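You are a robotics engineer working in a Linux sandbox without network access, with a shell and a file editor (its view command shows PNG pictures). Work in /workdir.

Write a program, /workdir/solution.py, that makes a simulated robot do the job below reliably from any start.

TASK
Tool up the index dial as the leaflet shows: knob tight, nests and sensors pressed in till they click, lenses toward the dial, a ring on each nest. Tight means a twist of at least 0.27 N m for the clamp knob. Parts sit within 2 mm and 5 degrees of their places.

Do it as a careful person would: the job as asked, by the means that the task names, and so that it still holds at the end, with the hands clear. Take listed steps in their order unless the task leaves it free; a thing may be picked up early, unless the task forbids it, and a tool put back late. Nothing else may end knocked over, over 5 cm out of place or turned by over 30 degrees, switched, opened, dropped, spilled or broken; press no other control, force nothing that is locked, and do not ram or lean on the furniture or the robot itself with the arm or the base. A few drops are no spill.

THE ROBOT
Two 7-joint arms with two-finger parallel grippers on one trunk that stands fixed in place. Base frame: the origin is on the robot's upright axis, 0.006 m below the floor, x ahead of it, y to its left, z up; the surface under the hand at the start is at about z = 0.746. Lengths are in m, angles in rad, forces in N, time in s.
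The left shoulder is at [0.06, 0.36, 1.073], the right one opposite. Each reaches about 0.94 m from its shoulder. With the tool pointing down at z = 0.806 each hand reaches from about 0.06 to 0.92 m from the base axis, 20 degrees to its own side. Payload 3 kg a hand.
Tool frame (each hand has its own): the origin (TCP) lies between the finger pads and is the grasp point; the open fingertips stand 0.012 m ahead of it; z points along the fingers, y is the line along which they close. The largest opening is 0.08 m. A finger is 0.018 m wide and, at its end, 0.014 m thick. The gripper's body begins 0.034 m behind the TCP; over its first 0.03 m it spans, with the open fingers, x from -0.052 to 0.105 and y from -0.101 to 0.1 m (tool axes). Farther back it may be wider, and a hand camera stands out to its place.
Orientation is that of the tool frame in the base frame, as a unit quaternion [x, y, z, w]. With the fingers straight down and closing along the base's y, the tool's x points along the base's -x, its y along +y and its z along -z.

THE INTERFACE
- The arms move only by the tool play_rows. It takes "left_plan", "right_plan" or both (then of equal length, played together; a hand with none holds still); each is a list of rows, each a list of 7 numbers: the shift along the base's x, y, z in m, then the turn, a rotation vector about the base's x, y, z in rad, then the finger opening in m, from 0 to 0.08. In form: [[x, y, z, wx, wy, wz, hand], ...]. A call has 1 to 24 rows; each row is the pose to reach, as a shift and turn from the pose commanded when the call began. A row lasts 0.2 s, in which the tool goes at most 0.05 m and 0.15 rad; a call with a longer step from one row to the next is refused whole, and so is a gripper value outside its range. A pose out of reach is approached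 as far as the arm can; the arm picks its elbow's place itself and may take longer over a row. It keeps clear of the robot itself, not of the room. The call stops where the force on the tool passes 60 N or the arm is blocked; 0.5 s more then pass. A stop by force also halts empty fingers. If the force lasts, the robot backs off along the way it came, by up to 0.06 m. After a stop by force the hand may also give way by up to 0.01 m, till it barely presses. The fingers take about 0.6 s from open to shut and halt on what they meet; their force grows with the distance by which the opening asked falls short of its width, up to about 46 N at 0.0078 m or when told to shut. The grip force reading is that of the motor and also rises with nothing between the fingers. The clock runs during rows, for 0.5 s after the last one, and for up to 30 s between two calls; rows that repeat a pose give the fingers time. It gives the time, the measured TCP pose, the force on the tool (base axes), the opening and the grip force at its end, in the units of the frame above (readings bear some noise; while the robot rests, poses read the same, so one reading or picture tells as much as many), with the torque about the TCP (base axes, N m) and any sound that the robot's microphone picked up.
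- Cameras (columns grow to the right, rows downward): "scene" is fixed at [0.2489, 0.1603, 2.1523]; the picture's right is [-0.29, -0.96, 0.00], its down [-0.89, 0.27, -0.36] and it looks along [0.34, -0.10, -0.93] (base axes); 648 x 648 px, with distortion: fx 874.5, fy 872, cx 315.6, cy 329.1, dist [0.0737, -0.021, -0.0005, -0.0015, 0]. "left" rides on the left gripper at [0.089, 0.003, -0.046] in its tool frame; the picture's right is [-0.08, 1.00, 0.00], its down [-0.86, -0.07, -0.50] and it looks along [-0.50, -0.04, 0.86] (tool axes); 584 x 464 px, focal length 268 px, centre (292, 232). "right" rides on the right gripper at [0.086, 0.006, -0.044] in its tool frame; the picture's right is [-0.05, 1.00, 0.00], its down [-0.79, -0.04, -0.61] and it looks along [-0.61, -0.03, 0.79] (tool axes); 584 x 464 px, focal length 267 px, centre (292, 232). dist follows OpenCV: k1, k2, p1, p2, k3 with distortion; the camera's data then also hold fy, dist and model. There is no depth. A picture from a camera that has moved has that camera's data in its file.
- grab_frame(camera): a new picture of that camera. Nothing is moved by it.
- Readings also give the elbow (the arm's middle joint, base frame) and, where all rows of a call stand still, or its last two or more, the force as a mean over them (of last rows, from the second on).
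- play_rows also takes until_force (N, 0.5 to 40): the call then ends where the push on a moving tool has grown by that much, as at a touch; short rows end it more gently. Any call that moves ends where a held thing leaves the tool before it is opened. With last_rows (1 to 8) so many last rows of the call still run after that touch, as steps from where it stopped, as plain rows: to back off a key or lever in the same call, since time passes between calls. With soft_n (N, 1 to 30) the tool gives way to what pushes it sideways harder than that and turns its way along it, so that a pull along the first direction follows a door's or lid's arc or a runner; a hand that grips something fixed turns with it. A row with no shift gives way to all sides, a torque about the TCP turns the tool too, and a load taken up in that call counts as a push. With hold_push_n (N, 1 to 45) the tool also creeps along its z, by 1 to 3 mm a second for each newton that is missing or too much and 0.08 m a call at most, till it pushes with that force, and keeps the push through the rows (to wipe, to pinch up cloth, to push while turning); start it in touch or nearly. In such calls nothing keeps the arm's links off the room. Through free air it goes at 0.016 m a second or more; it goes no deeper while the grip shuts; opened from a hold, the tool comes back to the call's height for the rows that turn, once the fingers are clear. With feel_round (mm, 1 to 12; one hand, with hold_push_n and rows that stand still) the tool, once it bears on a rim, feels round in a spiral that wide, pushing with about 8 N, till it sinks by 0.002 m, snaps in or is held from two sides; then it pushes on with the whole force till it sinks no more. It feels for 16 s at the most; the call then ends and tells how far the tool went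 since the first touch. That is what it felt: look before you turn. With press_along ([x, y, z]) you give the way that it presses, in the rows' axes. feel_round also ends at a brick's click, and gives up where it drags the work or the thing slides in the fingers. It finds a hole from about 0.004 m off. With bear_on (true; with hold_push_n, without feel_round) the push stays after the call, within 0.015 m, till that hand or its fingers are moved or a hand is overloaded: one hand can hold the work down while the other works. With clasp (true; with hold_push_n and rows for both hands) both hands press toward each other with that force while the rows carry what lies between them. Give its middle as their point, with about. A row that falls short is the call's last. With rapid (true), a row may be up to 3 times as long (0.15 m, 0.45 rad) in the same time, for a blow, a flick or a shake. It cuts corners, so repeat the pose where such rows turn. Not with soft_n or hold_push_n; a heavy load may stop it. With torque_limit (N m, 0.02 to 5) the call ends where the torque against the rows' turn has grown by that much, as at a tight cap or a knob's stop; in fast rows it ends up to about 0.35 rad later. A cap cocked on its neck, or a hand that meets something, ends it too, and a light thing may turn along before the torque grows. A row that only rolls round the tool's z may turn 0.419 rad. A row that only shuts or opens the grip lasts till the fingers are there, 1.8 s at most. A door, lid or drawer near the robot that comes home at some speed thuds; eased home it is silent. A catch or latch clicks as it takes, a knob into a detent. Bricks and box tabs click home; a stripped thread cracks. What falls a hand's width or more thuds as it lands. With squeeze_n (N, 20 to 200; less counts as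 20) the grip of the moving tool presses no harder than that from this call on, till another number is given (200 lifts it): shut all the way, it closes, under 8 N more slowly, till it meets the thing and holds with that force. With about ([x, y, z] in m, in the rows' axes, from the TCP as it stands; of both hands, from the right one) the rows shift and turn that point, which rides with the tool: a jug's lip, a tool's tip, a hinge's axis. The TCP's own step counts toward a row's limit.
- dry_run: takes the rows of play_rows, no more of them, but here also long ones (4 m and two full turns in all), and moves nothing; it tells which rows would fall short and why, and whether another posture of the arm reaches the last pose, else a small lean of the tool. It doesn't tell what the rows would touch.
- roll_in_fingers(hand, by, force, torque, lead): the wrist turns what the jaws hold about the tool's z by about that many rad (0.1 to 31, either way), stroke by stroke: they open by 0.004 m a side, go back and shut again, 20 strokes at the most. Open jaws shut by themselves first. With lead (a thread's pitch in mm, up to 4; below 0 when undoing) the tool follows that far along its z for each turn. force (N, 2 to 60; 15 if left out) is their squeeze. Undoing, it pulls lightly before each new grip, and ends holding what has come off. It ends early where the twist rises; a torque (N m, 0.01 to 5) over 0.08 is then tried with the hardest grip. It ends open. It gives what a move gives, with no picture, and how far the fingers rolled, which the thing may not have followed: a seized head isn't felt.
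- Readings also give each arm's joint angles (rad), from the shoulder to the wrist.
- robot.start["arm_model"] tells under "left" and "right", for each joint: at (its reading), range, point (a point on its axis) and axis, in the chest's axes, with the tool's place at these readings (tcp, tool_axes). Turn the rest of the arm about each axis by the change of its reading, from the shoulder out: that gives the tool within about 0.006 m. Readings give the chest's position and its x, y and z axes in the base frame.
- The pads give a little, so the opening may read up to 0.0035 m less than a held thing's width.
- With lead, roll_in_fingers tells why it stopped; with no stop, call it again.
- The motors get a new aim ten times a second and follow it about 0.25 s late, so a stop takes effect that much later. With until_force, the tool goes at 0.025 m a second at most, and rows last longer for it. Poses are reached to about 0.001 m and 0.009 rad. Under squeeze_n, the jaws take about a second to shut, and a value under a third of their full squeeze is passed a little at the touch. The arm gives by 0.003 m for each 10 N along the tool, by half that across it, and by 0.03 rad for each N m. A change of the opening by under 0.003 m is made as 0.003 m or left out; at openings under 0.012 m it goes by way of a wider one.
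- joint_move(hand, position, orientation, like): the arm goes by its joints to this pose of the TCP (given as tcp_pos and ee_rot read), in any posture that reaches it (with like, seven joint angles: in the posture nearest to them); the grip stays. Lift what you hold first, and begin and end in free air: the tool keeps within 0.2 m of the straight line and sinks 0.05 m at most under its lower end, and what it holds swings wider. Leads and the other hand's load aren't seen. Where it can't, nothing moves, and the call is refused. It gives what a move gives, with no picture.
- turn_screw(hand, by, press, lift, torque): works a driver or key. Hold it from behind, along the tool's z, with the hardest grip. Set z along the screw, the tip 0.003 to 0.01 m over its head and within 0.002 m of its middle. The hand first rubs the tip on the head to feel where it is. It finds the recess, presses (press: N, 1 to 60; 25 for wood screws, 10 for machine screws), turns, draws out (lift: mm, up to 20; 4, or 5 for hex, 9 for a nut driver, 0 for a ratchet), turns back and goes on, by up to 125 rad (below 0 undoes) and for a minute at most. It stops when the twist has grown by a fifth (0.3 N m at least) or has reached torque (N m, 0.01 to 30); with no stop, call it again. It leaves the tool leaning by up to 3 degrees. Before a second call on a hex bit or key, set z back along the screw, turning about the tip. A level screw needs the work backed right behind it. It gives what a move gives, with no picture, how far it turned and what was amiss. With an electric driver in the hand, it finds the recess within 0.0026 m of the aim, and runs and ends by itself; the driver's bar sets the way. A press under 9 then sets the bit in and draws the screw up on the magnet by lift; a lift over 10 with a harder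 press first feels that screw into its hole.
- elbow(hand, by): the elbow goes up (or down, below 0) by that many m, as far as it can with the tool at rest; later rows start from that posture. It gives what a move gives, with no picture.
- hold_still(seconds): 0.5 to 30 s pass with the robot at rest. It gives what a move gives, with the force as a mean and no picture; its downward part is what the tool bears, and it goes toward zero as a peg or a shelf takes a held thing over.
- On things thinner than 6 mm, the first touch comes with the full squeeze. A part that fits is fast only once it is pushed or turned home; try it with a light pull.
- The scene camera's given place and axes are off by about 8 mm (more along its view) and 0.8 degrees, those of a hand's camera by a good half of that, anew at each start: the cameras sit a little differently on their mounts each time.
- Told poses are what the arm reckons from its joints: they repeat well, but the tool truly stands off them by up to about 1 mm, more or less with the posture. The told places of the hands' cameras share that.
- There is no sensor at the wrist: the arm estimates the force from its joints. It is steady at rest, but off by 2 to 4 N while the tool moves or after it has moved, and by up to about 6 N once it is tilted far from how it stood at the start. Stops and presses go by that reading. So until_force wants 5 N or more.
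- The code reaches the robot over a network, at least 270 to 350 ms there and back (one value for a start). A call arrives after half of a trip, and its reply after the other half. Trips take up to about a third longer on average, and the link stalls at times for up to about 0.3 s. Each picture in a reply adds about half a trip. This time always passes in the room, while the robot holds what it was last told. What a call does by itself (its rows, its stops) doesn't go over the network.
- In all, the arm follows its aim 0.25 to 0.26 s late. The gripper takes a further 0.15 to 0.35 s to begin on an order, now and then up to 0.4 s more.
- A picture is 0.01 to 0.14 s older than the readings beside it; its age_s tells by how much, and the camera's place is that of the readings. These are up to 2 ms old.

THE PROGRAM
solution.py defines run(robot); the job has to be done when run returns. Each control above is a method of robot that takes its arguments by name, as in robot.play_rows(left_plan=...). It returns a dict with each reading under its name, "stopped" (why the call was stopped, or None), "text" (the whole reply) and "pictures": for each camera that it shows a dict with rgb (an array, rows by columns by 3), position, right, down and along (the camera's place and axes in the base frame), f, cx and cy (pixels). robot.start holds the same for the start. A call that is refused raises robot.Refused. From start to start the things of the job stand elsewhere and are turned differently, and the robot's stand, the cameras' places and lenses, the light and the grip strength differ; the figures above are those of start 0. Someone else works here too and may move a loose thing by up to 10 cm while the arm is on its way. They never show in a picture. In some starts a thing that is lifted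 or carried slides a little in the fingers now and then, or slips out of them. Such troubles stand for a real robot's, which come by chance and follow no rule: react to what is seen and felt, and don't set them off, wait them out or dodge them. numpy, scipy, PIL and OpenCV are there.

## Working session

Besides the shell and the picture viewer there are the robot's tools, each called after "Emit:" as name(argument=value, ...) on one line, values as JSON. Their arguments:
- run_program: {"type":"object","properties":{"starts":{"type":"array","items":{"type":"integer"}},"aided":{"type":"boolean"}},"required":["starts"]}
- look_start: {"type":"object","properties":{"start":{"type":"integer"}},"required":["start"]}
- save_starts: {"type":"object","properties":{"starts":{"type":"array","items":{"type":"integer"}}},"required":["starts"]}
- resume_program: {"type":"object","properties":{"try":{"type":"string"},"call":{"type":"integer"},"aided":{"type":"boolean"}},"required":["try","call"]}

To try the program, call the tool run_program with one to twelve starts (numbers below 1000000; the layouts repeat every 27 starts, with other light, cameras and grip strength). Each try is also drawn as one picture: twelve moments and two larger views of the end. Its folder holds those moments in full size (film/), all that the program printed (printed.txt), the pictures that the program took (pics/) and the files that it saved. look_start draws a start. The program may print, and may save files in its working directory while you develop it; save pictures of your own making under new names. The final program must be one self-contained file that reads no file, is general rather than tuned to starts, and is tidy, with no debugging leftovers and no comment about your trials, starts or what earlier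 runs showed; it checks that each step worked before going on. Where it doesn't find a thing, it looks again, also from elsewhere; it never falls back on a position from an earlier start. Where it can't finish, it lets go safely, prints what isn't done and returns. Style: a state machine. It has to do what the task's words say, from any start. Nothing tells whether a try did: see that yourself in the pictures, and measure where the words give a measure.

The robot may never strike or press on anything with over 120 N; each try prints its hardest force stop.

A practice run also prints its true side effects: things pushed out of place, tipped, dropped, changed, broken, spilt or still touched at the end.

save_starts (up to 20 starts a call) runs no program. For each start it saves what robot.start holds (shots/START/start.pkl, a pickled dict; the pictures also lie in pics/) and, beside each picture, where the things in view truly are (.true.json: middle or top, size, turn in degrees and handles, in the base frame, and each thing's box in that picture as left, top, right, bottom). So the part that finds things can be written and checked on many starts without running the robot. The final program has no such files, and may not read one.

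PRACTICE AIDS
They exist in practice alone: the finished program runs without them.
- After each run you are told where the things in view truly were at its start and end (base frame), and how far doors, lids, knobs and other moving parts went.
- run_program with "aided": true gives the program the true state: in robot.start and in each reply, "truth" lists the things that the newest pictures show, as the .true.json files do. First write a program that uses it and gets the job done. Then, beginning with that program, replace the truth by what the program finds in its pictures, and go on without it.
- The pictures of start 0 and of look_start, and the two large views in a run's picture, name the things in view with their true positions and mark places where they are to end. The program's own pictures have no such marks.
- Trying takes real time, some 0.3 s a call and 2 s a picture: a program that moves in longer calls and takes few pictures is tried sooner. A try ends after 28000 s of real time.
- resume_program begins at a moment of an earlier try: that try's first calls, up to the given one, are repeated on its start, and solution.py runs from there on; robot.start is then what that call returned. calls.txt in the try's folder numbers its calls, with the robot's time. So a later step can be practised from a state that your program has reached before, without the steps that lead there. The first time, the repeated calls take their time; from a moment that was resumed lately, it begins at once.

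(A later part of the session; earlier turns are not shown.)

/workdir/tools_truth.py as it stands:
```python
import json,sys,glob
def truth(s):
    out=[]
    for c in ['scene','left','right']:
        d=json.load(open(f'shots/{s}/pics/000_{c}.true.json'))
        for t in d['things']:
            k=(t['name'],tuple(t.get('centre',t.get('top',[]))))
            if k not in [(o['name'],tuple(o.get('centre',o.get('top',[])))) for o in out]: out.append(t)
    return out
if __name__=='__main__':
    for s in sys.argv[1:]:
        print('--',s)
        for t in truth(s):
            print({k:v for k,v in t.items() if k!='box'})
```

View /workdir/runs/003_start2/pics/000_scene.png

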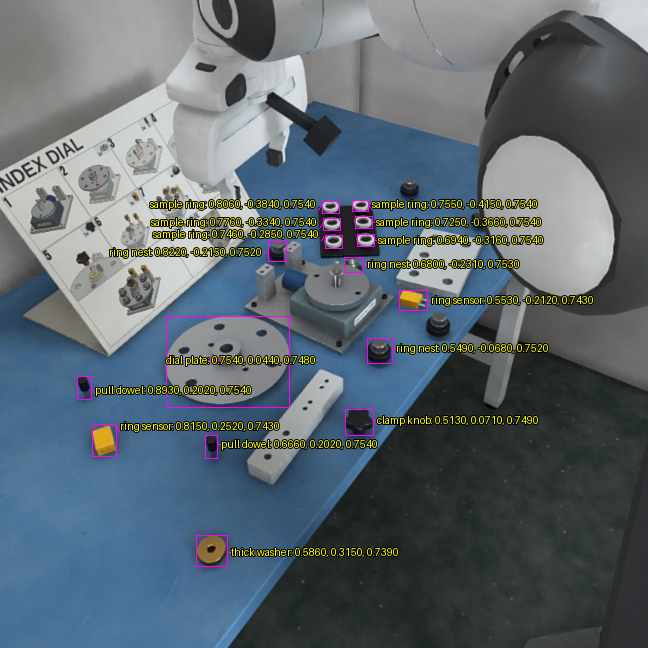

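```bash
cd /workdir; python3 - <<'E'
from tools_truth import truth
import collections
for s in range(40):
    T=truth(s)
    z=[t for t in T if t['name']=='dial plate'][0]['foot_top_z'][0]
    p=[t for t in T if t['name']=='dial plate'][0]
    c=collections.Counter(t['name'] for t in T)
    odd=[(t['name'][-6:],t['centre'][:2],t['tilt'],round(t['foot_top_z'][0]-z,3)) for t in T if t['name'] not in('sample ring','ring sensor') and (t['tilt']!=0 or abs(t['foot_top_z'][0]-z)>0.0015)]
    sens=[(t['centre'][:2],t['yaw'],t['tilt'],round(t['foot_top_z'][0]-z,3),round(t['foot_top_z'][1]-z,3)) for t in T if t['name']=='ring sensor']
    print(s,z,p['centre'][:2],p['yaw'],''.join(str(v) for v in c.values()),odd,sens)
import numpy as np
A=collections.defaultdict(list)
for s in range(40):
    for t in truth(s): A[t['name']].append(t['centre']+t['size'])
for k,v in A.items(): print(k,np.min(v,0),np.max(v,0))
E
```

```text
0 0.746 [0.808, 0.198] -4.0 1216213 [] [([0.692, -0.096], 64.0, 90, 0.0, 0.016), ([0.841, -0.088], 69.0, 90, 0.0, 0.016)]
1 0.739 [0.759, 0.204] 177.0 1216213 [] [([0.563, -0.045], 166.0, 90, 0.0, 0.024), ([0.488, 0.299], -140.0, 90, 0.0, 0.016)]
2 0.735 [0.754, 0.044] -104.0 1216213 [('g nest', [0.68, -0.231], 33, -0.011)] [([0.553, -0.212], 95.0, 90, 0.0, 0.016), ([0.815, 0.252], -127.0, 90, 0.0, 0.016)]
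3 0.735 [0.769, 0.297] -80.0 1216213 [] [([0.865, 0.141], -7.0, 90, 0.0, 0.016), ([0.644, -0.024], 83.0, 90, 0.01, 0.026)]
4 0.732 [0.642, 0.25] -4.0 1216213 [] [([0.52, 0.501], -170.0, 90, 0.0, 0.016), ([0.427, 0.215], 52.0, 90, 0.0, 0.016)]
5 0.731 [0.523, 0.209] 172.0 1216213 [] [([0.305, 0.01], 166.0, 90, -0.001, 0.015), ([0.424, -0.142], 105.0, 90, -0.001, 0.015)]
6 0.73 [0.724, 0.186] -99.0 1216213 [] [([0.667, 0.367], 116.0, 90, 0.0, 0.016), ([0.47, 0.181], 57.0, 90, 0.0, 0.016)]
7 0.737 [0.541, 0.146] -103.0 1216213 [('g nest', [0.392, -0.264], 0, 0.006)] [([0.561, -0.152], -92.0, 90, 0.01, 0.026), ([0.386, 0.024], 36.0, 90, 0.0, 0.016)]
8 0.736 [0.68, 0.233] -28.0 1216213 [] [([0.458, 0.366], 99.0, 90, 0.0, 0.016), ([0.541, 0.022], 178.0, 90, 0.0, 0.016)]
9 0.743 [0.564, 0.212] 94.0 1216213 [] [([0.366, -0.142], 50.0, 90, 0.0, 0.016), ([0.617, -0.049], 19.0, 90, 0.01, 0.026)]
10 0.738 [0.778, -0.001] -112.0 1216213 [] [([0.53, -0.233], -127.0, 90, 0.0, 0.016), ([0.736, 0.169], 25.0, 90, 0.0, 0.016)]
11 0.737 [0.742, 0.143] -2.0 1216213 [] [([0.572, 0.361], -174.0, 90, 0.0, 0.016), ([0.865, -0.015], -24.0, 90, 0.0, 0.016)]
12 0.747 [0.507, 0.546] -60.0 1216213 [] [([0.588, 0.157], 135.0, 64, -0.005, 0.029), ([0.304, 0.703], -44.0, 90, 0.0, 0.016)]
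13 0.741 [0.675, 0.279] -161.0 1216213 [] [([0.471, -0.075], 8.0, 90, 0.0, 0.016), ([0.524, -0.072], 147.0, 90, 0.0, 0.024)]
14 0.744 [0.605, 0.256] 54.0 1216213 [] [([0.39, 0.097], 99.0, 90, 0.0, 0.016), ([0.392, -0.073], -120.0, 90, 0.0, 0.016)]
15 0.736 [0.621, 0.251] -7.0 1216213 [] [([0.458, -0.124], -2.0, 90, 0.0, 0.016), ([0.389, 0.106], -144.0, 90, 0.0, 0.016)]
16 0.744 [0.789, 0.123] 164.0 1216213 [] [([0.505, 0.081], 135.0, 90, 0.0, 0.016), ([0.588, -0.273], -32.0, 90, 0.014, 0.03)]
17 0.744 [0.725, 0.026] 148.0 1216213 [] [([0.685, 0.186], -6.0, 90, 0.0, 0.016), ([0.598, -0.278], -115.0, 90, 0.0, 0.024)]
18 0.744 [0.576, 0.189] -67.0 1216213 [('g nest', [0.531, -0.132], 33, -0.009)] [([0.524, 0.4], 109.0, 90, 0.0, 0.016), ([0.466, 0.356], -1.0, 90, 0.0, 0.016)]
19 0.748 [0.697, -0.01] -114.0 1216213 [('g nest', [0.689, -0.306], 7, -0.002)] [([0.697, 0.138], -11.0, 90, 0.0, 0.016), ([0.503, -0.026], 98.0, 90, 0.0, 0.016)]
20 0.74 [0.535, 0.13] -105.0 1216213 [] [([0.381, 0.346], 71.0, 90, 0.0, 0.016), ([0.38, 0.262], 14.0, 90, 0.0, 0.016)]
21 0.73 [0.673, 0.153] -163.0 1216213 [] [([0.565, -0.17], -171.0, 90, 0.0, 0.016), ([0.518, 0.289], -27.0, 90, 0.0, 0.016)]
22 0.74 [0.684, 0.214] -86.0 1216213 [] [([0.657, 0.421], -177.0, 90, 0.0, 0.016), ([0.587, -0.12], -141.0, 90, 0.0, 0.016)]
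23 0.733 [0.567, 0.219] 14.0 1216213 [('g nest', [0.423, -0.134], 8, -0.002)] [([0.584, 0.055], 46.0, 90, 0.0, 0.016), ([0.459, 0.05], -96.0, 90, 0.0, 0.025)]
24 0.739 [0.575, 0.196] -119.0 1216213 [] [([0.47, 0.033], 86.0, 90, 0.01, 0.026), ([0.637, 0.004], -143.0, 90, 0.0, 0.016)]
25 0.743 [0.56, 0.215] -73.0 1216213 [] [([0.582, 0.056], -161.0, 90, 0.01, 0.026), ([0.394, 0.393], 39.0, 90, 0.0, 0.016)]
26 0.731 [0.595, 0.158] -63.0 1116115 [] [([0.567, 0.346], 28.0, 90, -0.001, 0.015)]
27 0.746 [0.808, 0.198] -4.0 1216213 [] [([0.697, -0.093], 53.0, 90, 0.0, 0.016), ([0.843, -0.069], 81.0, 97, 0.0, 0.021)]
28 0.739 [0.759, 0.204] 177.0 1216213 [] [([0.572, -0.042], -54.0, 90, 0.0, 0.024), ([0.488, 0.299], -140.0, 90, 0.0, 0.016)]
29 0.735 [0.754, 0.044] -104.0 1216213 [('g nest', [0.674, -0.236], 33, -0.009)] [([0.553, -0.212], 95.0, 90, 0.0, 0.016), ([0.815, 0.252], -127.0, 90, 0.0, 0.016)]
30 0.735 [0.769, 0.296] -80.0 1216213 [] [([0.865, 0.141], -7.0, 90, 0.0, 0.016), ([0.644, -0.024], 83.0, 90, 0.01, 0.026)]
31 0.732 [0.642, 0.25] -4.0 1216213 [] [([0.52, 0.501], -170.0, 90, 0.0, 0.016), ([0.427, 0.215], 52.0, 90, 0.0, 0.016)]
32 0.731 [0.523, 0.209] 172.0 1216213 [] [([0.305, 0.01], 166.0, 90, -0.001, 0.015), ([0.424, -0.142], 105.0, 90, -0.001, 0.015)]
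33 0.73 [0.724, 0.186] -99.0 1216213 [] [([0.667, 0.367], 116.0, 90, 0.0, 0.016), ([0.47, 0.181], 57.0, 90, 0.0, 0.016)]
34 0.737 [0.541, 0.146] -103.0 1216213 [('g nest', [0.392, -0.264], 0, 0.006)] [([0.561, -0.152], -92.0, 90, 0.01, 0.026), ([0.385, 0.028], 29.0, 90, 0.0, 0.016)]
35 0.736 [0.68, 0.233] -28.0 1216213 [] [([0.458, 0.366], 99.0, 90, 0.0, 0.016), ([0.541, 0.022], 178.0, 90, 0.0, 0.016)]
36 0.743 [0.564, 0.212] 94.0 1216213 [] [([0.366, -0.142], 50.0, 90, 0.0, 0.016), ([0.617, -0.049], 19.0, 90, 0.01, 0.026)]
37 0.738 [0.778, -0.001] -112.0 1216213 [] [([0.53, -0.233], -127.0, 90, 0.0, 0.016), ([0.736, 0.169], 25.0, 90, 0.0, 0.016)]
38 0.737 [0.742, 0.143] -2.0 1216213 [] [([0.572, 0.361], -174.0, 90, 0.0, 0.016), ([0.865, -0.015], -24.0, 90, 0.0, 0.016)]
39 0.747 [0.507, 0.546] -60.0 1216213 [] [([0.578, 0.144], 120.0, 90, 0.0, 0.016), ([0.304, 0.702], -44.0, 90, 0.0, 0.016)]
dial plate [ 0.507 -0.01   0.743  0.19   0.19   0.026] [0.808 0.546 0.761 0.19  0.19  0.026]
pull dowel [ 0.281 -0.23   0.749  0.014  0.014  0.038] [0.912 0.728 0.767 0.014 0.014 0.038]
thick washer [ 0.303 -0.022  0.735  0.034  0.034  0.009] [0.808 0.605 0.752 0.034 0.034 0.009]
sample ring [ 0.463 -0.497  0.75   0.032  0.032  0.007] [0.86  0.316 0.767 0.032 0.032 0.007]
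ring sensor [ 0.304 -0.278  0.738  0.024  0.016  0.044] [0.865 0.703 0.766 0.024 0.016 0.044]
clamp knob [0.402 0.071 0.745 0.037 0.038 0.029] [0.861 0.471 0.762 0.037 0.038 0.029]
ring nest [ 0.27  -0.541  0.747  0.038  0.038  0.034] [0.882 0.306 0.766 0.038 0.038 0.034]
```

```bash
cd /workdir; mkdir -p dev; cat > dev/geo.py <<'E'
import numpy as np, cv2, pickle, json
from PIL import Image
def ray(c,u,v):
    if 'dist' in c:
        K=np.array([[c['f'],0,c['cx']],[0,c.get('fy',c['f']),c['cy']],[0,0,1]])
        x,y=cv2.undistortPoints(np.array([[[u,v]]],float),K,np.array(c['dist'],float))[0,0]
    else: x,y=(u-c['cx'])/c['f'],(v-c['cy'])/c['f']
    return np.array(c['along'])+x*np.array(c['right'])+y*np.array(c['down'])
def onz(c,u,v,z):
    d=ray(c,u,v);p=np.array(c['position']);return p+d*(z-p[2])/d[2]
def tri(obs):
    A=np.zeros((3,3));b=np.zeros(3)
    for c,u,v in obs:
        d=ray(c,u,v);d/=np.linalg.norm(d);M=np.eye(3)-np.outer(d,d);A+=M;b+=M@np.array(c['position'])
    return np.linalg.solve(A,b)
def load(p):
    c=json.load(open(p+'.json'));c['rgb']=np.array(Image.open(p+'.png').convert('RGB'))
    for k in('position','right','down','along'): c[k]=np.array(c[k])
    return c
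E
python3 - <<'E'
import sys;sys.path.insert(0,'dev')
from geo import *
c=load('shots/0/pics/000_scene');r=load('shots/0/pics/000_right');l=load('shots/0/pics/000_left')
print(onz(c,215,271,.746),onz(c,435,197,.746))
print(tri([(c,415,35),(r,290,451)]))
print(tri([(c,327,351),(r,482,167),(l,151,222)]))
for s in range(27):
    d=pickle.load(open(f'shots/{s}/start.pkl','rb'))
    print(s,d['left_tcp_pos'],d['right_tcp_pos'],d['chest position'],[(p['rgb'].shape[:2],p['f'],np.round(np.degrees(np.arccos(-p['along'][2])))) for p in d['pictures'].values()], d['pictures']['scene']['position'])
E
```

```text
[0.92049408 0.14179655 0.746     ] [ 0.94776363 -0.27937238  0.746     ]
[ 1.10862942 -0.27168659  1.00219956]
[ 0.69738655 -0.00280121  0.8123012 ]
0 [0.6222, 0.2062, 1.1155] [0.6239, -0.2546, 1.0925] [-0.0001, 0.0, 1.0728] [((648, 648), 874.5, np.float64(21.0)), ((464, 584), 266.8, np.float64(38.0)), ((464, 584), 268.2, np.float64(30.0))] [0.2489 0.1603 2.1523]
1 [0.529, 0.168, 1.0597] [0.5144, -0.2207, 1.0902] [-0.0002, -0.0, 1.0729] [((648, 648), 670.1, np.float64(53.0)), ((464, 584), 260.1, np.float64(37.0)), ((464, 584), 238.2, np.float64(31.0))] [ 0.4248 -0.7408  1.3757]
2 [0.6656, 0.0469, 1.0861] [0.4136, -0.3147, 1.1143] [0.0, -0.0001, 1.0732] [((648, 648), 666.7, np.float64(48.0)), ((464, 584), 243.9, np.float64(32.0)), ((464, 584), 234.2, np.float64(30.0))] [0.2609 0.6058 1.4749]
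3 [0.47, 0.2382, 1.0533] [0.5833, -0.2312, 1.0313] [-0.0001, 0.0002, 1.0731] [((648, 648), 573.1, np.float64(56.0)), ((464, 584), 232.2, np.float64(35.0)), ((464, 584), 253.8, np.float64(32.0))] [0.4112 0.864  1.4019]
4 [0.5796, 0.2298, 1.0567] [0.4963, -0.1622, 1.1071] [0.0002, -0.0, 1.073] [((648, 648), 901.0, np.float64(43.0)), ((464, 584), 240.3, np.float64(36.0)), ((464, 584), 267.8, np.float64(29.0))] [0.1253 1.2836 2.059 ]
5 [0.5513, 0.2083, 1.0603] [0.5129, -0.2167, 1.0936] [0.0001, 0.0, 1.0731] [((648, 648), 901.0, np.float64(58.0)), ((464, 584), 257.2, np.float64(31.0)), ((464, 584), 252.9, np.float64(35.0))] [-0.0121  1.4188  1.7573]
6 [0.5937, 0.1486, 1.0895] [0.6414, -0.2637, 1.0385] [0.0, 0.0001, 1.0729] [((648, 648), 730.3, np.float64(53.0)), ((464, 584), 259.8, np.float64(34.0)), ((464, 584), 259.7, np.float64(34.0))] [0.079  0.6642 1.3954]
7 [0.6151, 0.175, 1.0421] [0.5041, -0.2802, 1.0318] [-0.0001, -0.0001, 1.0731] [((648, 648), 641.0, np.float64(51.0)), ((464, 584), 248.1, np.float64(34.0)), ((464, 584), 247.1, np.float64(38.0))] [0.1398 0.6482 1.4004]
8 [0.4414, 0.2772, 1.055] [0.5365, -0.1965, 1.0768] [-0.0, -0.0001, 1.0729] [((648, 648), 619.8, np.float64(32.0)), ((464, 584), 266.7, np.float64(37.0)), ((464, 584), 235.2, np.float64(31.0))] [0.3255 0.5523 1.6541]
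9 [0.5741, 0.2815, 1.0456] [0.5314, -0.1646, 1.0662] [0.0001, -0.0002, 1.0731] [((648, 648), 603.1, np.float64(40.0)), ((464, 584), 254.8, np.float64(34.0)), ((464, 584), 270.8, np.float64(32.0))] [ 0.3749 -0.6647  1.527 ]
10 [0.6708, 0.1614, 1.1299] [0.4945, -0.2972, 1.0762] [-0.0, -0.0, 1.0729] [((648, 648), 883.2, np.float64(46.0)), ((464, 584), 267.2, np.float64(38.0)), ((464, 584), 280.6, np.float64(32.0))] [-0.0248 -0.8346  1.7465]
11 [0.5742, 0.1165, 1.0533] [0.6335, -0.2925, 1.0888] [-0.0001, -0.0, 1.073] [((648, 648), 712.6, np.float64(48.0)), ((464, 584), 253.6, np.float64(39.0)), ((464, 584), 266.0, np.float64(38.0))] [ 0.4787 -0.7981  1.4348]
12 [0.4192, 0.3909, 1.1321] [0.4847, -0.0202, 1.0875] [-0.0001, -0.0, 1.0729] [((648, 648), 683.5, np.float64(52.0)), ((464, 584), 287.7, np.float64(32.0)), ((464, 584), 249.8, np.float64(36.0))] [-0.183   0.7277  1.4016]
13 [0.4888, 0.2441, 1.0421] [0.5398, -0.2502, 1.0663] [0.0001, 0.0, 1.0731] [((648, 648), 633.0, np.float64(22.0)), ((464, 584), 274.5, np.float64(31.0)), ((464, 584), 236.4, np.float64(38.0))] [0.2669 0.0589 1.767 ]
14 [0.5525, 0.2354, 1.055] [0.5402, -0.2473, 1.107] [-0.0001, 0.0001, 1.0732] [((648, 648), 874.5, np.float64(56.0)), ((464, 584), 269.5, np.float64(36.0)), ((464, 584), 244.0, np.float64(32.0))] [-0.0188  1.4372  1.7661]
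15 [0.5218, 0.1795, 1.0266] [0.5217, -0.2816, 1.0478] [0.0001, 0.0, 1.073] [((648, 648), 636.5, np.float64(51.0)), ((464, 584), 261.4, np.float64(30.0)), ((464, 584), 279.9, np.float64(35.0))] [ 0.0621 -0.5933  1.3844]
16 [0.5754, 0.1809, 1.089] [0.5561, -0.2825, 1.0456] [-0.0, -0.0, 1.073] [((648, 648), 865.8, np.float64(49.0)), ((464, 584), 255.9, np.float64(38.0)), ((464, 584), 234.1, np.float64(34.0))] [-4.0000e-04 -8.5670e-01  1.6711e+00]
17 [0.5598, 0.0051, 1.0852] [0.5498, -0.4317, 1.0313] [0.0002, -0.0, 1.0729] [((648, 648), 677.3, np.float64(45.0)), ((464, 584), 240.2, np.float64(39.0)), ((464, 584), 268.9, np.float64(37.0))] [0.5277 0.5841 1.4958]
18 [0.5364, 0.1727, 1.0627] [0.5037, -0.2917, 1.0675] [-0.0001, -0.0, 1.0729] [((648, 648), 610.1, np.float64(74.0)), ((464, 584), 248.4, np.float64(31.0)), ((464, 584), 277.2, np.float64(39.0))] [0.1061 0.7854 1.0951]
19 [0.6608, 0.1222, 1.0522] [0.4713, -0.3077, 1.0805] [-0.0, 0.0, 1.0729] [((648, 648), 531.0, np.float64(53.0)), ((464, 584), 233.3, np.float64(35.0)), ((464, 584), 286.5, np.float64(33.0))] [ 0.0341 -0.7495  1.4444]
20 [0.5643, 0.2019, 1.0291] [0.564, -0.3207, 1.0462] [0.0001, 0.0001, 1.0729] [((648, 648), 650.0, np.float64(47.0)), ((464, 584), 264.5, np.float64(36.0)), ((464, 584), 246.4, np.float64(38.0))] [ 0.0312 -0.6639  1.4819]
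21 [0.5602, 0.1563, 1.0611] [0.4856, -0.3173, 1.0294] [0.0, 0.0002, 1.0728] [((648, 648), 563.5, np.float64(30.0)), ((464, 584), 268.7, np.float64(39.0)), ((464, 584), 253.8, np.float64(37.0))] [ 0.5324 -0.5858  1.6772]
22 [0.5202, 0.2943, 1.1118] [0.6327, -0.2488, 1.1071] [0.0001, -0.0001, 1.0729] [((648, 648), 734.2, np.float64(49.0)), ((464, 584), 241.8, np.float64(38.0)), ((464, 584), 234.0, np.float64(36.0))] [ 0.195  -0.6621  1.4802]
23 [0.5877, 0.153, 1.0653] [0.5396, -0.3254, 1.0651] [0.0001, 0.0001, 1.0728] [((648, 648), 633.5, np.float64(46.0)), ((464, 584), 257.1, np.float64(38.0)), ((464, 584), 237.9, np.float64(30.0))] [0.2032 0.683  1.5018]
24 [0.5295, 0.1975, 1.1079] [0.4871, -0.2184, 1.0822] [-0.0, -0.0, 1.073] [((648, 648), 748.8, np.float64(65.0)), ((464, 584), 291.9, np.float64(38.0)), ((464, 584), 266.8, np.float64(36.0))] [0.1761 0.909  1.2449]
25 [0.4993, 0.2279, 1.0339] [0.6288, -0.246, 1.0857] [0.0001, 0.0001, 1.073] [((648, 648), 874.5, np.float64(53.0)), ((464, 584), 266.0, np.float64(36.0)), ((464, 584), 238.8, np.float64(35.0))] [-0.1379  0.8873  1.5921]
26 [0.6256, 0.1759, 1.0403] [0.4885, -0.1878, 1.1146] [0.0002, -0.0001, 1.073] [((648, 648), 874.5, np.float64(34.0)), ((464, 584), 289.5, np.float64(30.0)), ((464, 584), 245.6, np.float64(31.0))] [ 0.1328 -0.6943  1.8933]
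```

```bash
cd /workdir; python3 - <<'E'
import sys;sys.path.insert(0,'dev')
from geo import *
c=load('shots/5/pics/000_scene')
print(onz(c,125,404,.731),onz(c,255,312,.731), onz(c,1631-1296,968-648,0.82))
E
python3 tools_truth.py 5
cat > dev/base0.py <<'E'
import numpy as np, pickle, time
from scipy.spatial.transform import Rotation as Rot
class Arm:
    def __init__(s,robot,name):
        s.r=robot;s.n=name;st=robot.start
        s.p=np.array(st[name+'_tcp_pos']);s.R=Rot.from_quat(st[name+'_ee_rot']).as_matrix();s.g=0.08
        c=st['pictures'].get(name) or robot.grab_frame(camera=name)['pictures'][name]
        s.cp=s.R.T@(c['position']-s.p);s.cR=s.R.T@np.c_[c['right'],c['down'],c['along']]
    def go(s,p=None,R=None,g=None,step=0.045,**kw):
        p=s.p if p is None else np.array(p,float);R=s.R if R is None else R;g=s.g if g is None else g
        while True:
            d=p-s.p;w=Rot.from_matrix(R@s.R.T).as_rotvec()
            n=max(1,int(np.ceil(max(np.linalg.norm(d)/step,np.linalg.norm(w)/0.14))));m=min(n,24)
            rows=[[*(d*i/n),*(w*i/n),g] for i in range(1,m+1)]
            o=s.r.play_rows(**{s.n+'_plan':rows},**kw)
            s.p=s.p+d*m/n;s.R=Rot.from_rotvec(w*m/n).as_matrix()@s.R;s.g=g
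            if m==n or o['stopped']: break
        return o
    def look(s,eye,target,down):
        a=np.array(target,float)-eye;a/=np.linalg.norm(a);d=np.array(down,float);d=d-a*(d@a);d/=np.linalg.norm(d)
        R=np.c_[np.cross(d,a),d,a]@s.cR.T
        R=Rot.from_matrix(R).as_matrix()
        o=s.go(np.array(eye)-R@s.cp,R)
        return o
def down(yaw): return Rot.from_euler('z',yaw).as_matrix()@np.diag([-1.,1,-1])
E
cat dev/base0.py > solution.py; cat >> solution.py <<'E'
def run(robot):
    L=Arm(robot,'left');Rr=Arm(robot,'right')
    o=L.go([0.45,0.45,1.06]);print(o['text'],o.keys(),o['pictures'].keys())
    a=np.array([0.645,0.195,.731]);b=np.array([0.66,-0.225,.731]);up=np.array([0.16,0,0.256]);n=np.array([-0.85,0,0.53])
    for u,v in [(0.8,0.75),(0.5,0.75),(0.2,0.75),(0.2,0.45),(0.5,0.45),(0.8,0.45),(0.75,0.2),(0.3,0.2)]:
        t=a+(b-a)*u+up*v
        e=t+n*0.15+np.array([0,0,0.02 if v<0.3 else 0])
        o=Rr.look(e,t,[0,0,1]);print(o['text'])
        o=robot.grab_frame(camera='right');print(o['text'],o.keys())
E
```

```text
[0.7964387  0.21447156 0.731     ] [ 0.69839509 -0.1947247   0.731     ] [ 0.47156532 -0.08101368  0.82      ]
-- 5
{'name': 'dial plate', 'centre': [0.523, 0.209, 0.744], 'size': [0.19, 0.19, 0.026], 'yaw': 172.0, 'tilt': 0, 'foot_top_z': [0.731, 0.757]}
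{'name': 'pull dowel', 'centre': [0.319, 0.204, 0.749], 'size': [0.014, 0.014, 0.038], 'yaw': 135.0, 'tilt': 0, 'foot_top_z': [0.73, 0.768]}
{'name': 'pull dowel', 'centre': [0.673, 0.239, 0.749], 'size': [0.014, 0.014, 0.038], 'yaw': 65.0, 'tilt': 0, 'foot_top_z': [0.73, 0.768]}
{'name': 'thick washer', 'centre': [0.303, 0.113, 0.735], 'size': [0.034, 0.034, 0.009], 'yaw': 1.0, 'tilt': 0, 'foot_top_z': [0.73, 0.739]}
{'name': 'sample ring', 'centre': [0.53, -0.165, 0.75], 'size': [0.032, 0.032, 0.007], 'yaw': 83.0, 'tilt': 0, 'foot_top_z': [0.746, 0.753]}
{'name': 'sample ring', 'centre': [0.587, -0.184, 0.75], 'size': [0.032, 0.032, 0.007], 'yaw': -73.0, 'tilt': 0, 'foot_top_z': [0.746, 0.753]}
{'name': 'sample ring', 'centre': [0.511, -0.22, 0.75], 'size': [0.032, 0.032, 0.007], 'yaw': -173.0, 'tilt': 0, 'foot_top_z': [0.746, 0.753]}
{'name': 'sample ring', 'centre': [0.568, -0.239, 0.75], 'size': [0.032, 0.032, 0.007], 'yaw': -150.0, 'tilt': 0, 'foot_top_z': [0.746, 0.753]}
{'name': 'sample ring', 'centre': [0.493, -0.275, 0.75], 'size': [0.032, 0.032, 0.007], 'yaw': -108.0, 'tilt': 0, 'foot_top_z': [0.746, 0.753]}
{'name': 'sample ring', 'centre': [0.55, -0.294, 0.75], 'size': [0.032, 0.032, 0.007], 'yaw': -30.0, 'tilt': 0, 'foot_top_z': [0.746, 0.753]}
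{'name': 'ring sensor', 'centre': [0.305, 0.01, 0.738], 'size': [0.024, 0.016, 0.044], 'yaw': 166.0, 'tilt': 90, 'foot_top_z': [0.73, 0.746]}
{'name': 'ring sensor', 'centre': [0.424, -0.142, 0.738], 'size': [0.024, 0.016, 0.044], 'yaw': 105.0, 'tilt': 90, 'foot_top_z': [0.73, 0.746]}
{'name': 'clamp knob', 'centre': [0.51, 0.416, 0.745], 'size': [0.037, 0.038, 0.029], 'yaw': -72.0, 'tilt': 0, 'foot_top_z': [0.73, 0.759]}
{'name': 'ring nest', 'centre': [0.297, -0.11, 0.748], 'size': [0.038, 0.038, 0.034], 'yaw': 70.0, 'tilt': 0, 'foot_top_z': [0.73, 0.765]}
{'name': 'ring nest', 'centre': [0.632, -0.054, 0.748], 'size': [0.038, 0.038, 0.034], 'yaw': -156.0, 'tilt': 0, 'foot_top_z': [0.73, 0.765]}
{'name': 'ring nest', 'centre': [0.493, -0.39, 0.748], 'size': [0.038, 0.038, 0.034], 'yaw': 140.0, 'tilt': 0, 'foot_top_z': [0.73, 0.765]}
```

```bash
cd /workdir; cat dev/base0.py > solution.py; cat >> solution.py <<'E'
def run(robot):
    L=Arm(robot,'left');Rr=Arm(robot,'right')
    o=L.go([0.45,0.5,1.06]);print(o['text'],o.keys(),o['pictures'].keys())
    a=np.array([0.796,0.214,.731]);b=np.array([0.698,-0.195,.731]);k=np.array([0.972,-0.233,0]);up=0.16*k+[0,0,0.256];n=-0.85*k+[0,0,0.53]
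    for u,v in [(0.85,0.8),(0.6,0.8),(0.3,0.8),(0.25,0.5),(0.45,0.5),(0.8,0.5),(0.75,0.25),(0.3,0.25)]:
        t=a+(b-a)*u+up*v
        e=t+n*0.13+np.array([0,0,0.02 if v<0.3 else 0])
        o=Rr.look(e,t,[0,0,1]);print(o['text'])
        o=robot.grab_frame(camera='right');print(o['text'],o.keys())
    print(o.get('truth'))
E
```

```text
(no output)
```

Emit:
run_program(starts=[5], aided=true)

```text
start 5: the program ran to its end; ended at 21 s after 17 calls; force stops 0; side effects: none; picture: runs/004_start5/film.png
truly, at the start (base frame, m): dial plate middle [0.523, 0.209, 0.744], turned 172.0 degrees; pull dowel middle [0.319, 0.204, 0.749], turned 135.0 degrees; pull dowel middle [0.673, 0.239, 0.749], turned 65.0 degrees; thick washer middle [0.303, 0.113, 0.735], turned 1.0 degrees; sample ring middle [0.53, -0.165, 0.75], turned 83.0 degrees; sample ring middle [0.587, -0.184, 0.75], turned -73.0 degrees; sample ring middle [0.511, -0.22, 0.75], turned -173.0 degrees; sample ring middle [0.568, -0.239, 0.75], turned -150.0 degrees; sample ring middle [0.493, -0.275, 0.75], turned -108.0 degrees; sample ring middle [0.55, -0.294, 0.75], turned -30.0 degrees; ring sensor middle [0.305, 0.01, 0.738], turned 166.0 degrees; ring sensor middle [0.424, -0.142, 0.738], turned 105.0 degrees; clamp knob middle [0.51, 0.416, 0.745], turned -72.0 degrees; ring nest middle [0.297, -0.11, 0.748], turned 70.0 degrees; ring nest middle [0.632, -0.054, 0.748], turned -156.0 degrees; ring nest middle [0.493, -0.39, 0.748], turned 140.0 degrees
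truly, at the end (base frame, m): dial plate middle [0.523, 0.209, 0.744], turned 172.0 degrees; pull dowel middle [0.319, 0.204, 0.749], turned 135.0 degrees; pull dowel middle [0.673, 0.239, 0.749], turned 65.0 degrees; thick washer middle [0.303, 0.113, 0.735], turned 1.0 degrees; sample ring middle [0.53, -0.165, 0.75], turned 83.0 degrees; sample ring middle [0.587, -0.184, 0.75], turned -73.0 degrees; sample ring middle [0.511, -0.22, 0.75], turned -173.0 degrees; sample ring middle [0.568, -0.239, 0.75], turned -150.0 degrees; sample ring middle [0.493, -0.275, 0.75], turned -108.0 degrees; sample ring middle [0.55, -0.294, 0.75], turned -30.0 degrees; ring sensor middle [0.305, 0.01, 0.738], turned 166.0 degrees; ring sensor middle [0.424, -0.142, 0.738], turned 105.0 degrees; clamp knob middle [0.51, 0.416, 0.745], turned -72.0 degrees; ring nest middle [0.297, -0.11, 0.748], turned 70.0 degrees; ring nest middle [0.632, -0.054, 0.748], turned -156.0 degrees; ring nest middle [0.493, -0.39, 0.748], turned 140.0 degrees
 tool's z of: [1.571, -4.887]
chest position: [0.0001, -0.0002, 1.0731]
chest axes: [[1.0, 0.0001, 0.0], [-0.0001, 1.0, 0.0002], [0.0, -0.0002, 1.0]]
taken dict_keys(['stopped', 'text', 'taken', 'truth', 'pictures'])
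[{'name': 'dial plate', 'centre': [0.523, 0.209, 0.744], 'size': [0.19, 0.19, 0.026], 'yaw': 172.0, 'tilt': 0, 'foot_top_z': [0.731, 0.757]}, {'name': 'pull dowel', 'centre': [0.319, 0.204, 0.749], 'size': [0.014, 0.014, 0.038], 'yaw': 135.0, 'tilt': 0, 'foot_top_z': [0.73, 0.768]}, {'name': 'pull dowel', 'centre': [0.673, 0.239, 0.749], 'size': [0.014, 0.014, 0.038], 'yaw': 65.0, 'tilt': 0, 'foot_top_z': [0.73, 0.768]}, {'name': 'thick washer', 'centre': [0.303, 0.113, 0.735], 'size': [0.034, 0.034, 0.009], 'yaw': 1.0, 'tilt': 0, 'foot_top_z': [0.73, 0.739]}, {'name': 'sample ring', 'centre': [0.53, -0.165, 0.75], 'size': [0.032, 0.032, 0.007], 'yaw': 83.0, 'tilt': 0, 'foot_top_z': [0.746, 0.753]}, {'name': 'sample ring', 'centre': [0.587, -0.184, 0.75], 'size': [0.032, 0.032, 0.007], 'yaw': -73.0, 'tilt': 0, 'foot_top_z': [0.746, 0.753]}, {'name': 'sample ring', 'centre': [0.511, -0.22, 0.75], 'size': [0.032, 0.032, 0.007], 'yaw': -173.0, 'tilt': 0, 'foot_top_z': [0.746, 0.753]}, {'name': 'sample ring', 'centre': [0.568, -0.239, 0.75], 'size': [0.032, 0.032, 0.007], 'yaw': -150.0, 'tilt': 0, 'foot_top_z': [0.746, 0.753]}, {'name': 'sample ring', 'centre': [0.493, -0.275, 0.75], 'size': [0.032, 0.032, 0.007], 'yaw': -108.0, 'tilt': 0, 'foot_top_z': [0.746, 0.753]}, {'name': 'sample ring', 'centre': [0.55, -0.294, 0.75], 'size': [0.032, 0.032, 0.007], 'yaw': -30.0, 'tilt': 0, 'foot_top_z': [0.746, 0.753]}, {'name': 'ring sensor', 'centre': [0.305, 0.01, 0.738], 'size': [0.024, 0.016, 0.044], 'yaw': 166.0, 'tilt': 90, 'foot_top_z': [0.73, 0.746]}, {'name': 'ring sensor', 'centre': [0.424, -0.142, 0.738], 'size': [0.024, 0.016, 0.044], 'yaw': 105.0, 'tilt': 90, 'foot_top_z': [0.73, 0.746]}, {'name': 'clamp knob', 'centre': [0.51, 0.416, 0.745], 'size': [0.037, 0.038, 0.029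], 'yaw': -72.0, 'tilt': 0, 'foot_top_z': [0.73, 0.759]}, {'name': 'ring nest', 'centre': [0.297, -0.11, 0.748], 'size': [0.038, 0.038, 0.034], 'yaw': 70.0, 'tilt': 0, 'foot_top_z': [0.73, 0.765]}, {'name': 'ring nest', 'centre': [0.632, -0.054, 0.748], 'size': [0.038, 0.038, 0.034], 'yaw': -156.0, 'tilt': 0, 'foot_top_z': [0.73, 0.765]}, {'name': 'ring nest', 'centre': [0.493, -0.39, 0.748], 'size': [0.038, 0.038, 0.034], 'yaw': 140.0, 'tilt': 0, 'foot_top_z': [0.73, 0.765]}]
```

```bash
cd /workdir; ls runs/004_start5 runs/004_start5/pics runs/004_start5/film; head -c 3500 runs/004_start5/printed.txt; cat runs/004_start5/calls.txt | cut -c1-200 | head
```

```text
runs/004_start5:
calls.txt
film
film.png
pics
printed.txt
solution.py

runs/004_start5/film:
00_0s.png
01_0s.png
02_6s.png
03_6s.png
04_6s.png
05_12s.png
06_12s.png
07_18s.png
08_18s.png
09_18s.png
10_21s.png
11_21s.png

runs/004_start5/pics:
000_left.json
000_left.png
000_right.json
000_right.png
000_scene.json
000_scene.png
004_right.json
004_right.png
006_right.json
006_right.png
008_right.json
008_right.png
011_right.json
011_right.png
013_right.json
013_right.png
015_right.json
015_right.png
018_right.json
018_right.png
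020_right.json
020_right.png
t: 2.9
left_tcp_pos: [0.4508, 0.4998, 1.0601]
left_ee_rot: [0.001, 1.0, 0.0, -0.001]
left_wrist_force: [-0.7, 1.0, -0.1]
left_torque: [-0.07, -0.12, 0.01]
left_finger_gap: 0.0799
left_gripper_force: 0.0
left_joint angles: [-0.065, -0.403, -0.264, 2.506, -0.12, 1.03, -0.248]
left_elbow: [0.008, 0.3779, 1.3949]
right_tcp_pos: [0.5126, -0.2165, 1.0938]
right_ee_rot: [0.0, 1.0, 0.0, 0.0]
right_wrist_force: [1.3, -0.6, 1.1]
right_torque: [-0.12, 0.13, -0.05]
right_finger_gap: 0.0799
right_gripper_force: 0.1
right_joint angles: [0.169, -0.237, 0.129, 2.271, 0.033, 1.105, 0.279]
right_elbow: [0.063, -0.3488, 1.3989]
left joints allow a turn about the tool's z of: [4.189, -2.443]
chest position: [-0.0, 0.0, 1.0731]
chest axes: [[1.0, 0.0, 0.0001], [0.0, 1.0, 0.0], [-0.0001, 0.0, 1.0]] dict_keys(['stopped', 'text', 't', 'left_tcp_pos', 'left_ee_rot', 'left_wrist_force', 'left_torque', 'left_finger_gap', 'left_gripper_force', 'left_joint angles', 'left_elbow', 'right_tcp_pos', 'right_ee_rot', 'right_wrist_force', 'right_torque', 'right_finger_gap', 'right_gripper_force', 'right_joint angles', 'right_elbow', "left joints allow a turn about the tool's z of", 'chest position', 'chest axes', 'truth', 'pictures']) dict_keys([])
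t: 5.6
left_tcp_pos: [0.4509, 0.4995, 1.06]
left_ee_rot: [0.0, 1.0, 0.0, 0.0]
left_wrist_force: [1.2, -1.1, -0.7]
left_torque: [0.19, 0.05, 0.08]
left_finger_gap: 0.0799
left_gripper_force: 0.0
left_joint angles: [-0.065, -0.403, -0.262, 2.506, -0.119, 1.03, -0.246]
left_elbow: [0.008, 0.3779, 1.3949]
right_tcp_pos: [0.8287, -0.1586, 1.0005]
right_ee_rot: [0.123, 0.963, -0.005, 0.239]
right_wrist_force: [-0.9, -0.5, 1.4]
right_torque: [-0.02, -0.03, 0.02]
right_finger_gap: 0.0799
right_gripper_force: 0.0
right_joint angles: [0.262, 0.644, 0.017, 1.459, -0.351, 0.62, 0.77]
right_elbow: [0.307, -0.2919, 1.2761]
right joints allow a turn about the tool's z of: [1.92, -4.712]
chest position: [0.0002, 0.0, 1.0731]
chest axes: [[1.0, 0.0001, 0.0], [-0.0001, 1.0, 0.0], [0.0, 0.0, 1.0]]
taken dict_keys(['stopped', 'text', 'taken', 'truth', 'pictures'])
t: 7.7
left_tcp_pos: [0.4506, 0.4994, 1.0602]
left_ee_rot: [0.001, 1.0, 0.0, 0.0]
left_wrist_force: [0.4, -1.1, 2.0]
left_torque: [0.02, -0.07, 0.02]
left_finger_gap: 0.0799
left_gripper_force: 0.0
left_joint angles: [-0.066, -0.403, -0.262, 2.506, -0.12, 1.03, -0.248]
left_elbow: [0.008, 0.3779, 1.3949]
right_tcp_pos: [0.8527, -0.0565, 1.0013]
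right_ee_rot: [0.123, 0.963, -0.005, 0.239]
right_wrist_force: [-3.0, -2.0, 3.9]
right_torque: [0.02, -0.44, 0.03]
right_finger_gap: 0.0799
right_gripper_force: 0.1
right_joint angles: [0.394, 0.888, 0.01, 1.033, -0.347, 0.829, 0.84]
right_elbow: [0.3339, -0.245, 1.208]
right joints allow a turn about the tool's z of: [1.396, -4.712]
chest position: [-0.0, -0.0002, 1.0731]
chest axes: [[1.0, 0.0, 0.0001], [0.0, 1.0, 0.0002], [-0.0001, -0.0002, 1.0]]
taken dict_keys(['stopped', 'text', 'taken', 'truth', 'pictures'])
t: 9.9
left_tcp_pos: [0.4508, 0.4987, 1.0603]
left_ee_rot: [0.001, 1.0, 0.0, 0.0]
left_wrist_force: [-0.3, 0.1, 1.8]
left_torque: [-0.02, -0.04, 0.04]
left_finger_gap: 0.0799
left_gripper_force: 0.1
left_joint angles: [-0.065, -0.405, -0.262, 2.508, -0.119, 1.03, -0.246]
left_elbow: [0.008, 0.3779, 1.3949]
right_tcp_pos: [0.8627, -0.0094, 1.0]
right_ee_rot: [0.123, 0.963, -0.004, 0.238]
right_wrist_force: [-1.0, -1.7, 0.8]
right_torque: [0.08, -0.15, -0.19]
right_finger_gap: 0.0799
right_gripper_force: 0.1
right_joint angles: [0.461, 1.1 2.9 s play_rows
2 5.6 s play_rows
3 6.0 s grab_frame
4 7.7 s play_rows
5 8.0 s grab_frame
6 9.9 s play_rows
7 10.3 s grab_frame
8 12.2 s play_rows
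9 12.6 s grab_frame
10 14.0 s play_rows
```

View /workdir/runs/004_start5/film.png

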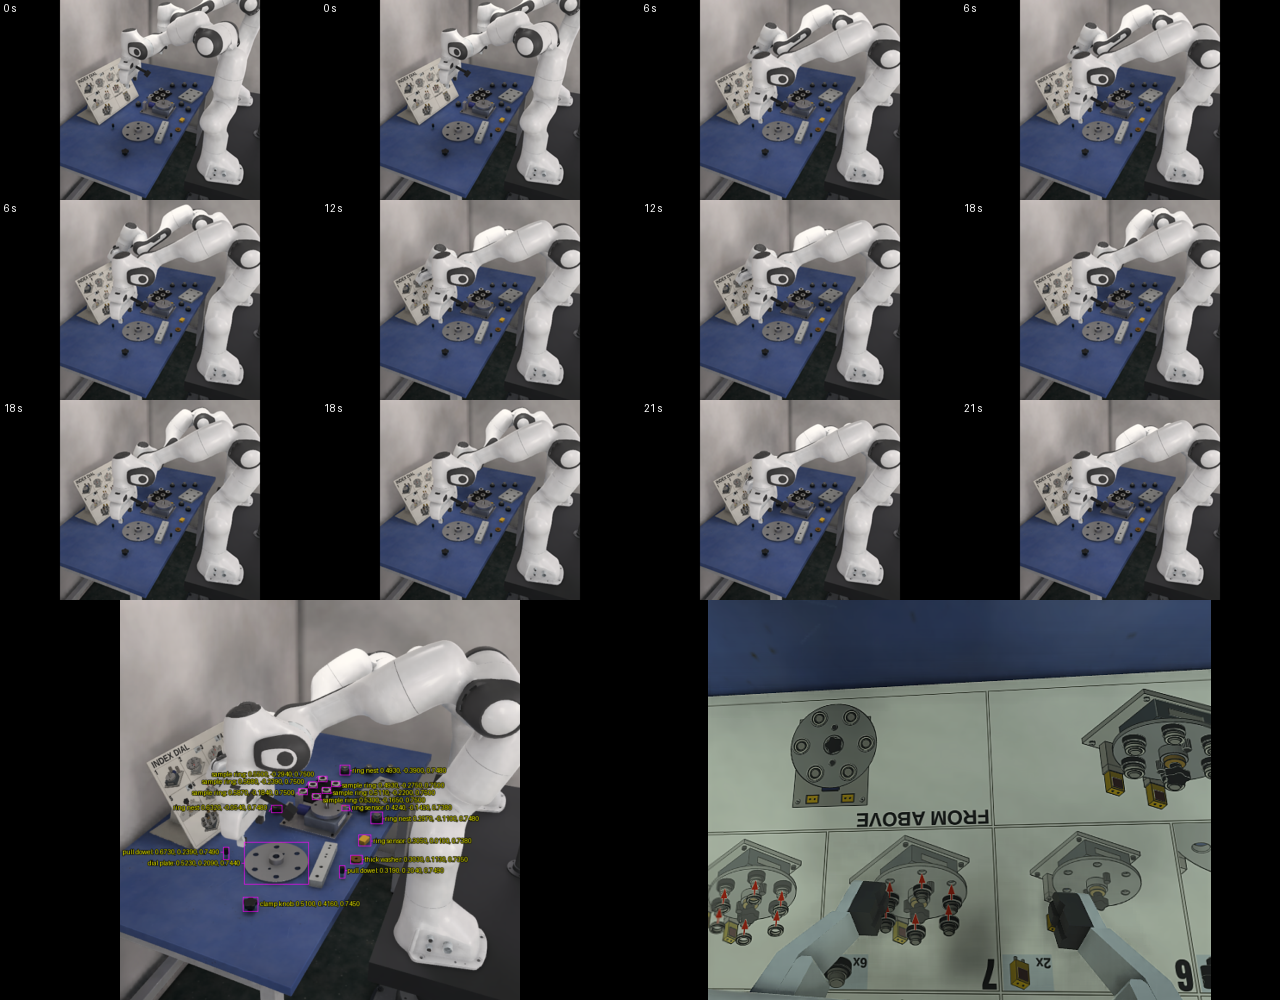

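```bash
cd /workdir; cat > dev/mont.py <<'E'
import sys
from PIL import Image, ImageDraw
def mont(files,out,cols=3,rot=0,scale=1,crop=None):
    ims=[]
    for f in files:
        im=Image.open(f).convert('RGB')
        if crop: im=im.crop(crop)
        im=im.rotate(rot)
        im=im.resize((int(im.width*scale),int(im.height*scale)),Image.LANCZOS)
        ImageDraw.Draw(im).text((3,3),f[-28:],fill=(255,255,0)); ims.append(im)
    w=max(i.width for i in ims);h=max(i.height for i in ims)
    cols=min(cols,len(ims))
    M=Image.new('RGB',(w*cols,h*((len(ims)+cols-1)//cols)))
    for k,i in enumerate(ims): M.paste(i,(w*(k%cols),h*(k//cols)))
    M.save(out)
if __name__=='__main__':
    import argparse
    a=argparse.ArgumentParser();a.add_argument('f',nargs='+');a.add_argument('-c',type=int,default=3);a.add_argument('-r',type=int,default=0);a.add_argument('-s',type=float,default=1);a.add_argument('-o',default='pics/m.png');a.add_argument('--crop',type=int,nargs=4)
    a=a.parse_args();mont(a.f,a.o,a.c,a.r,a.s,a.crop)
E
cd runs/004_start5/pics; python3 ../../../dev/mont.py 004_right.png 008_right.png 011_right.png 015_right.png -c 2 -r 180 -s 1.6 -o /workdir/pics/m.png
```

```text
(no output)
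```

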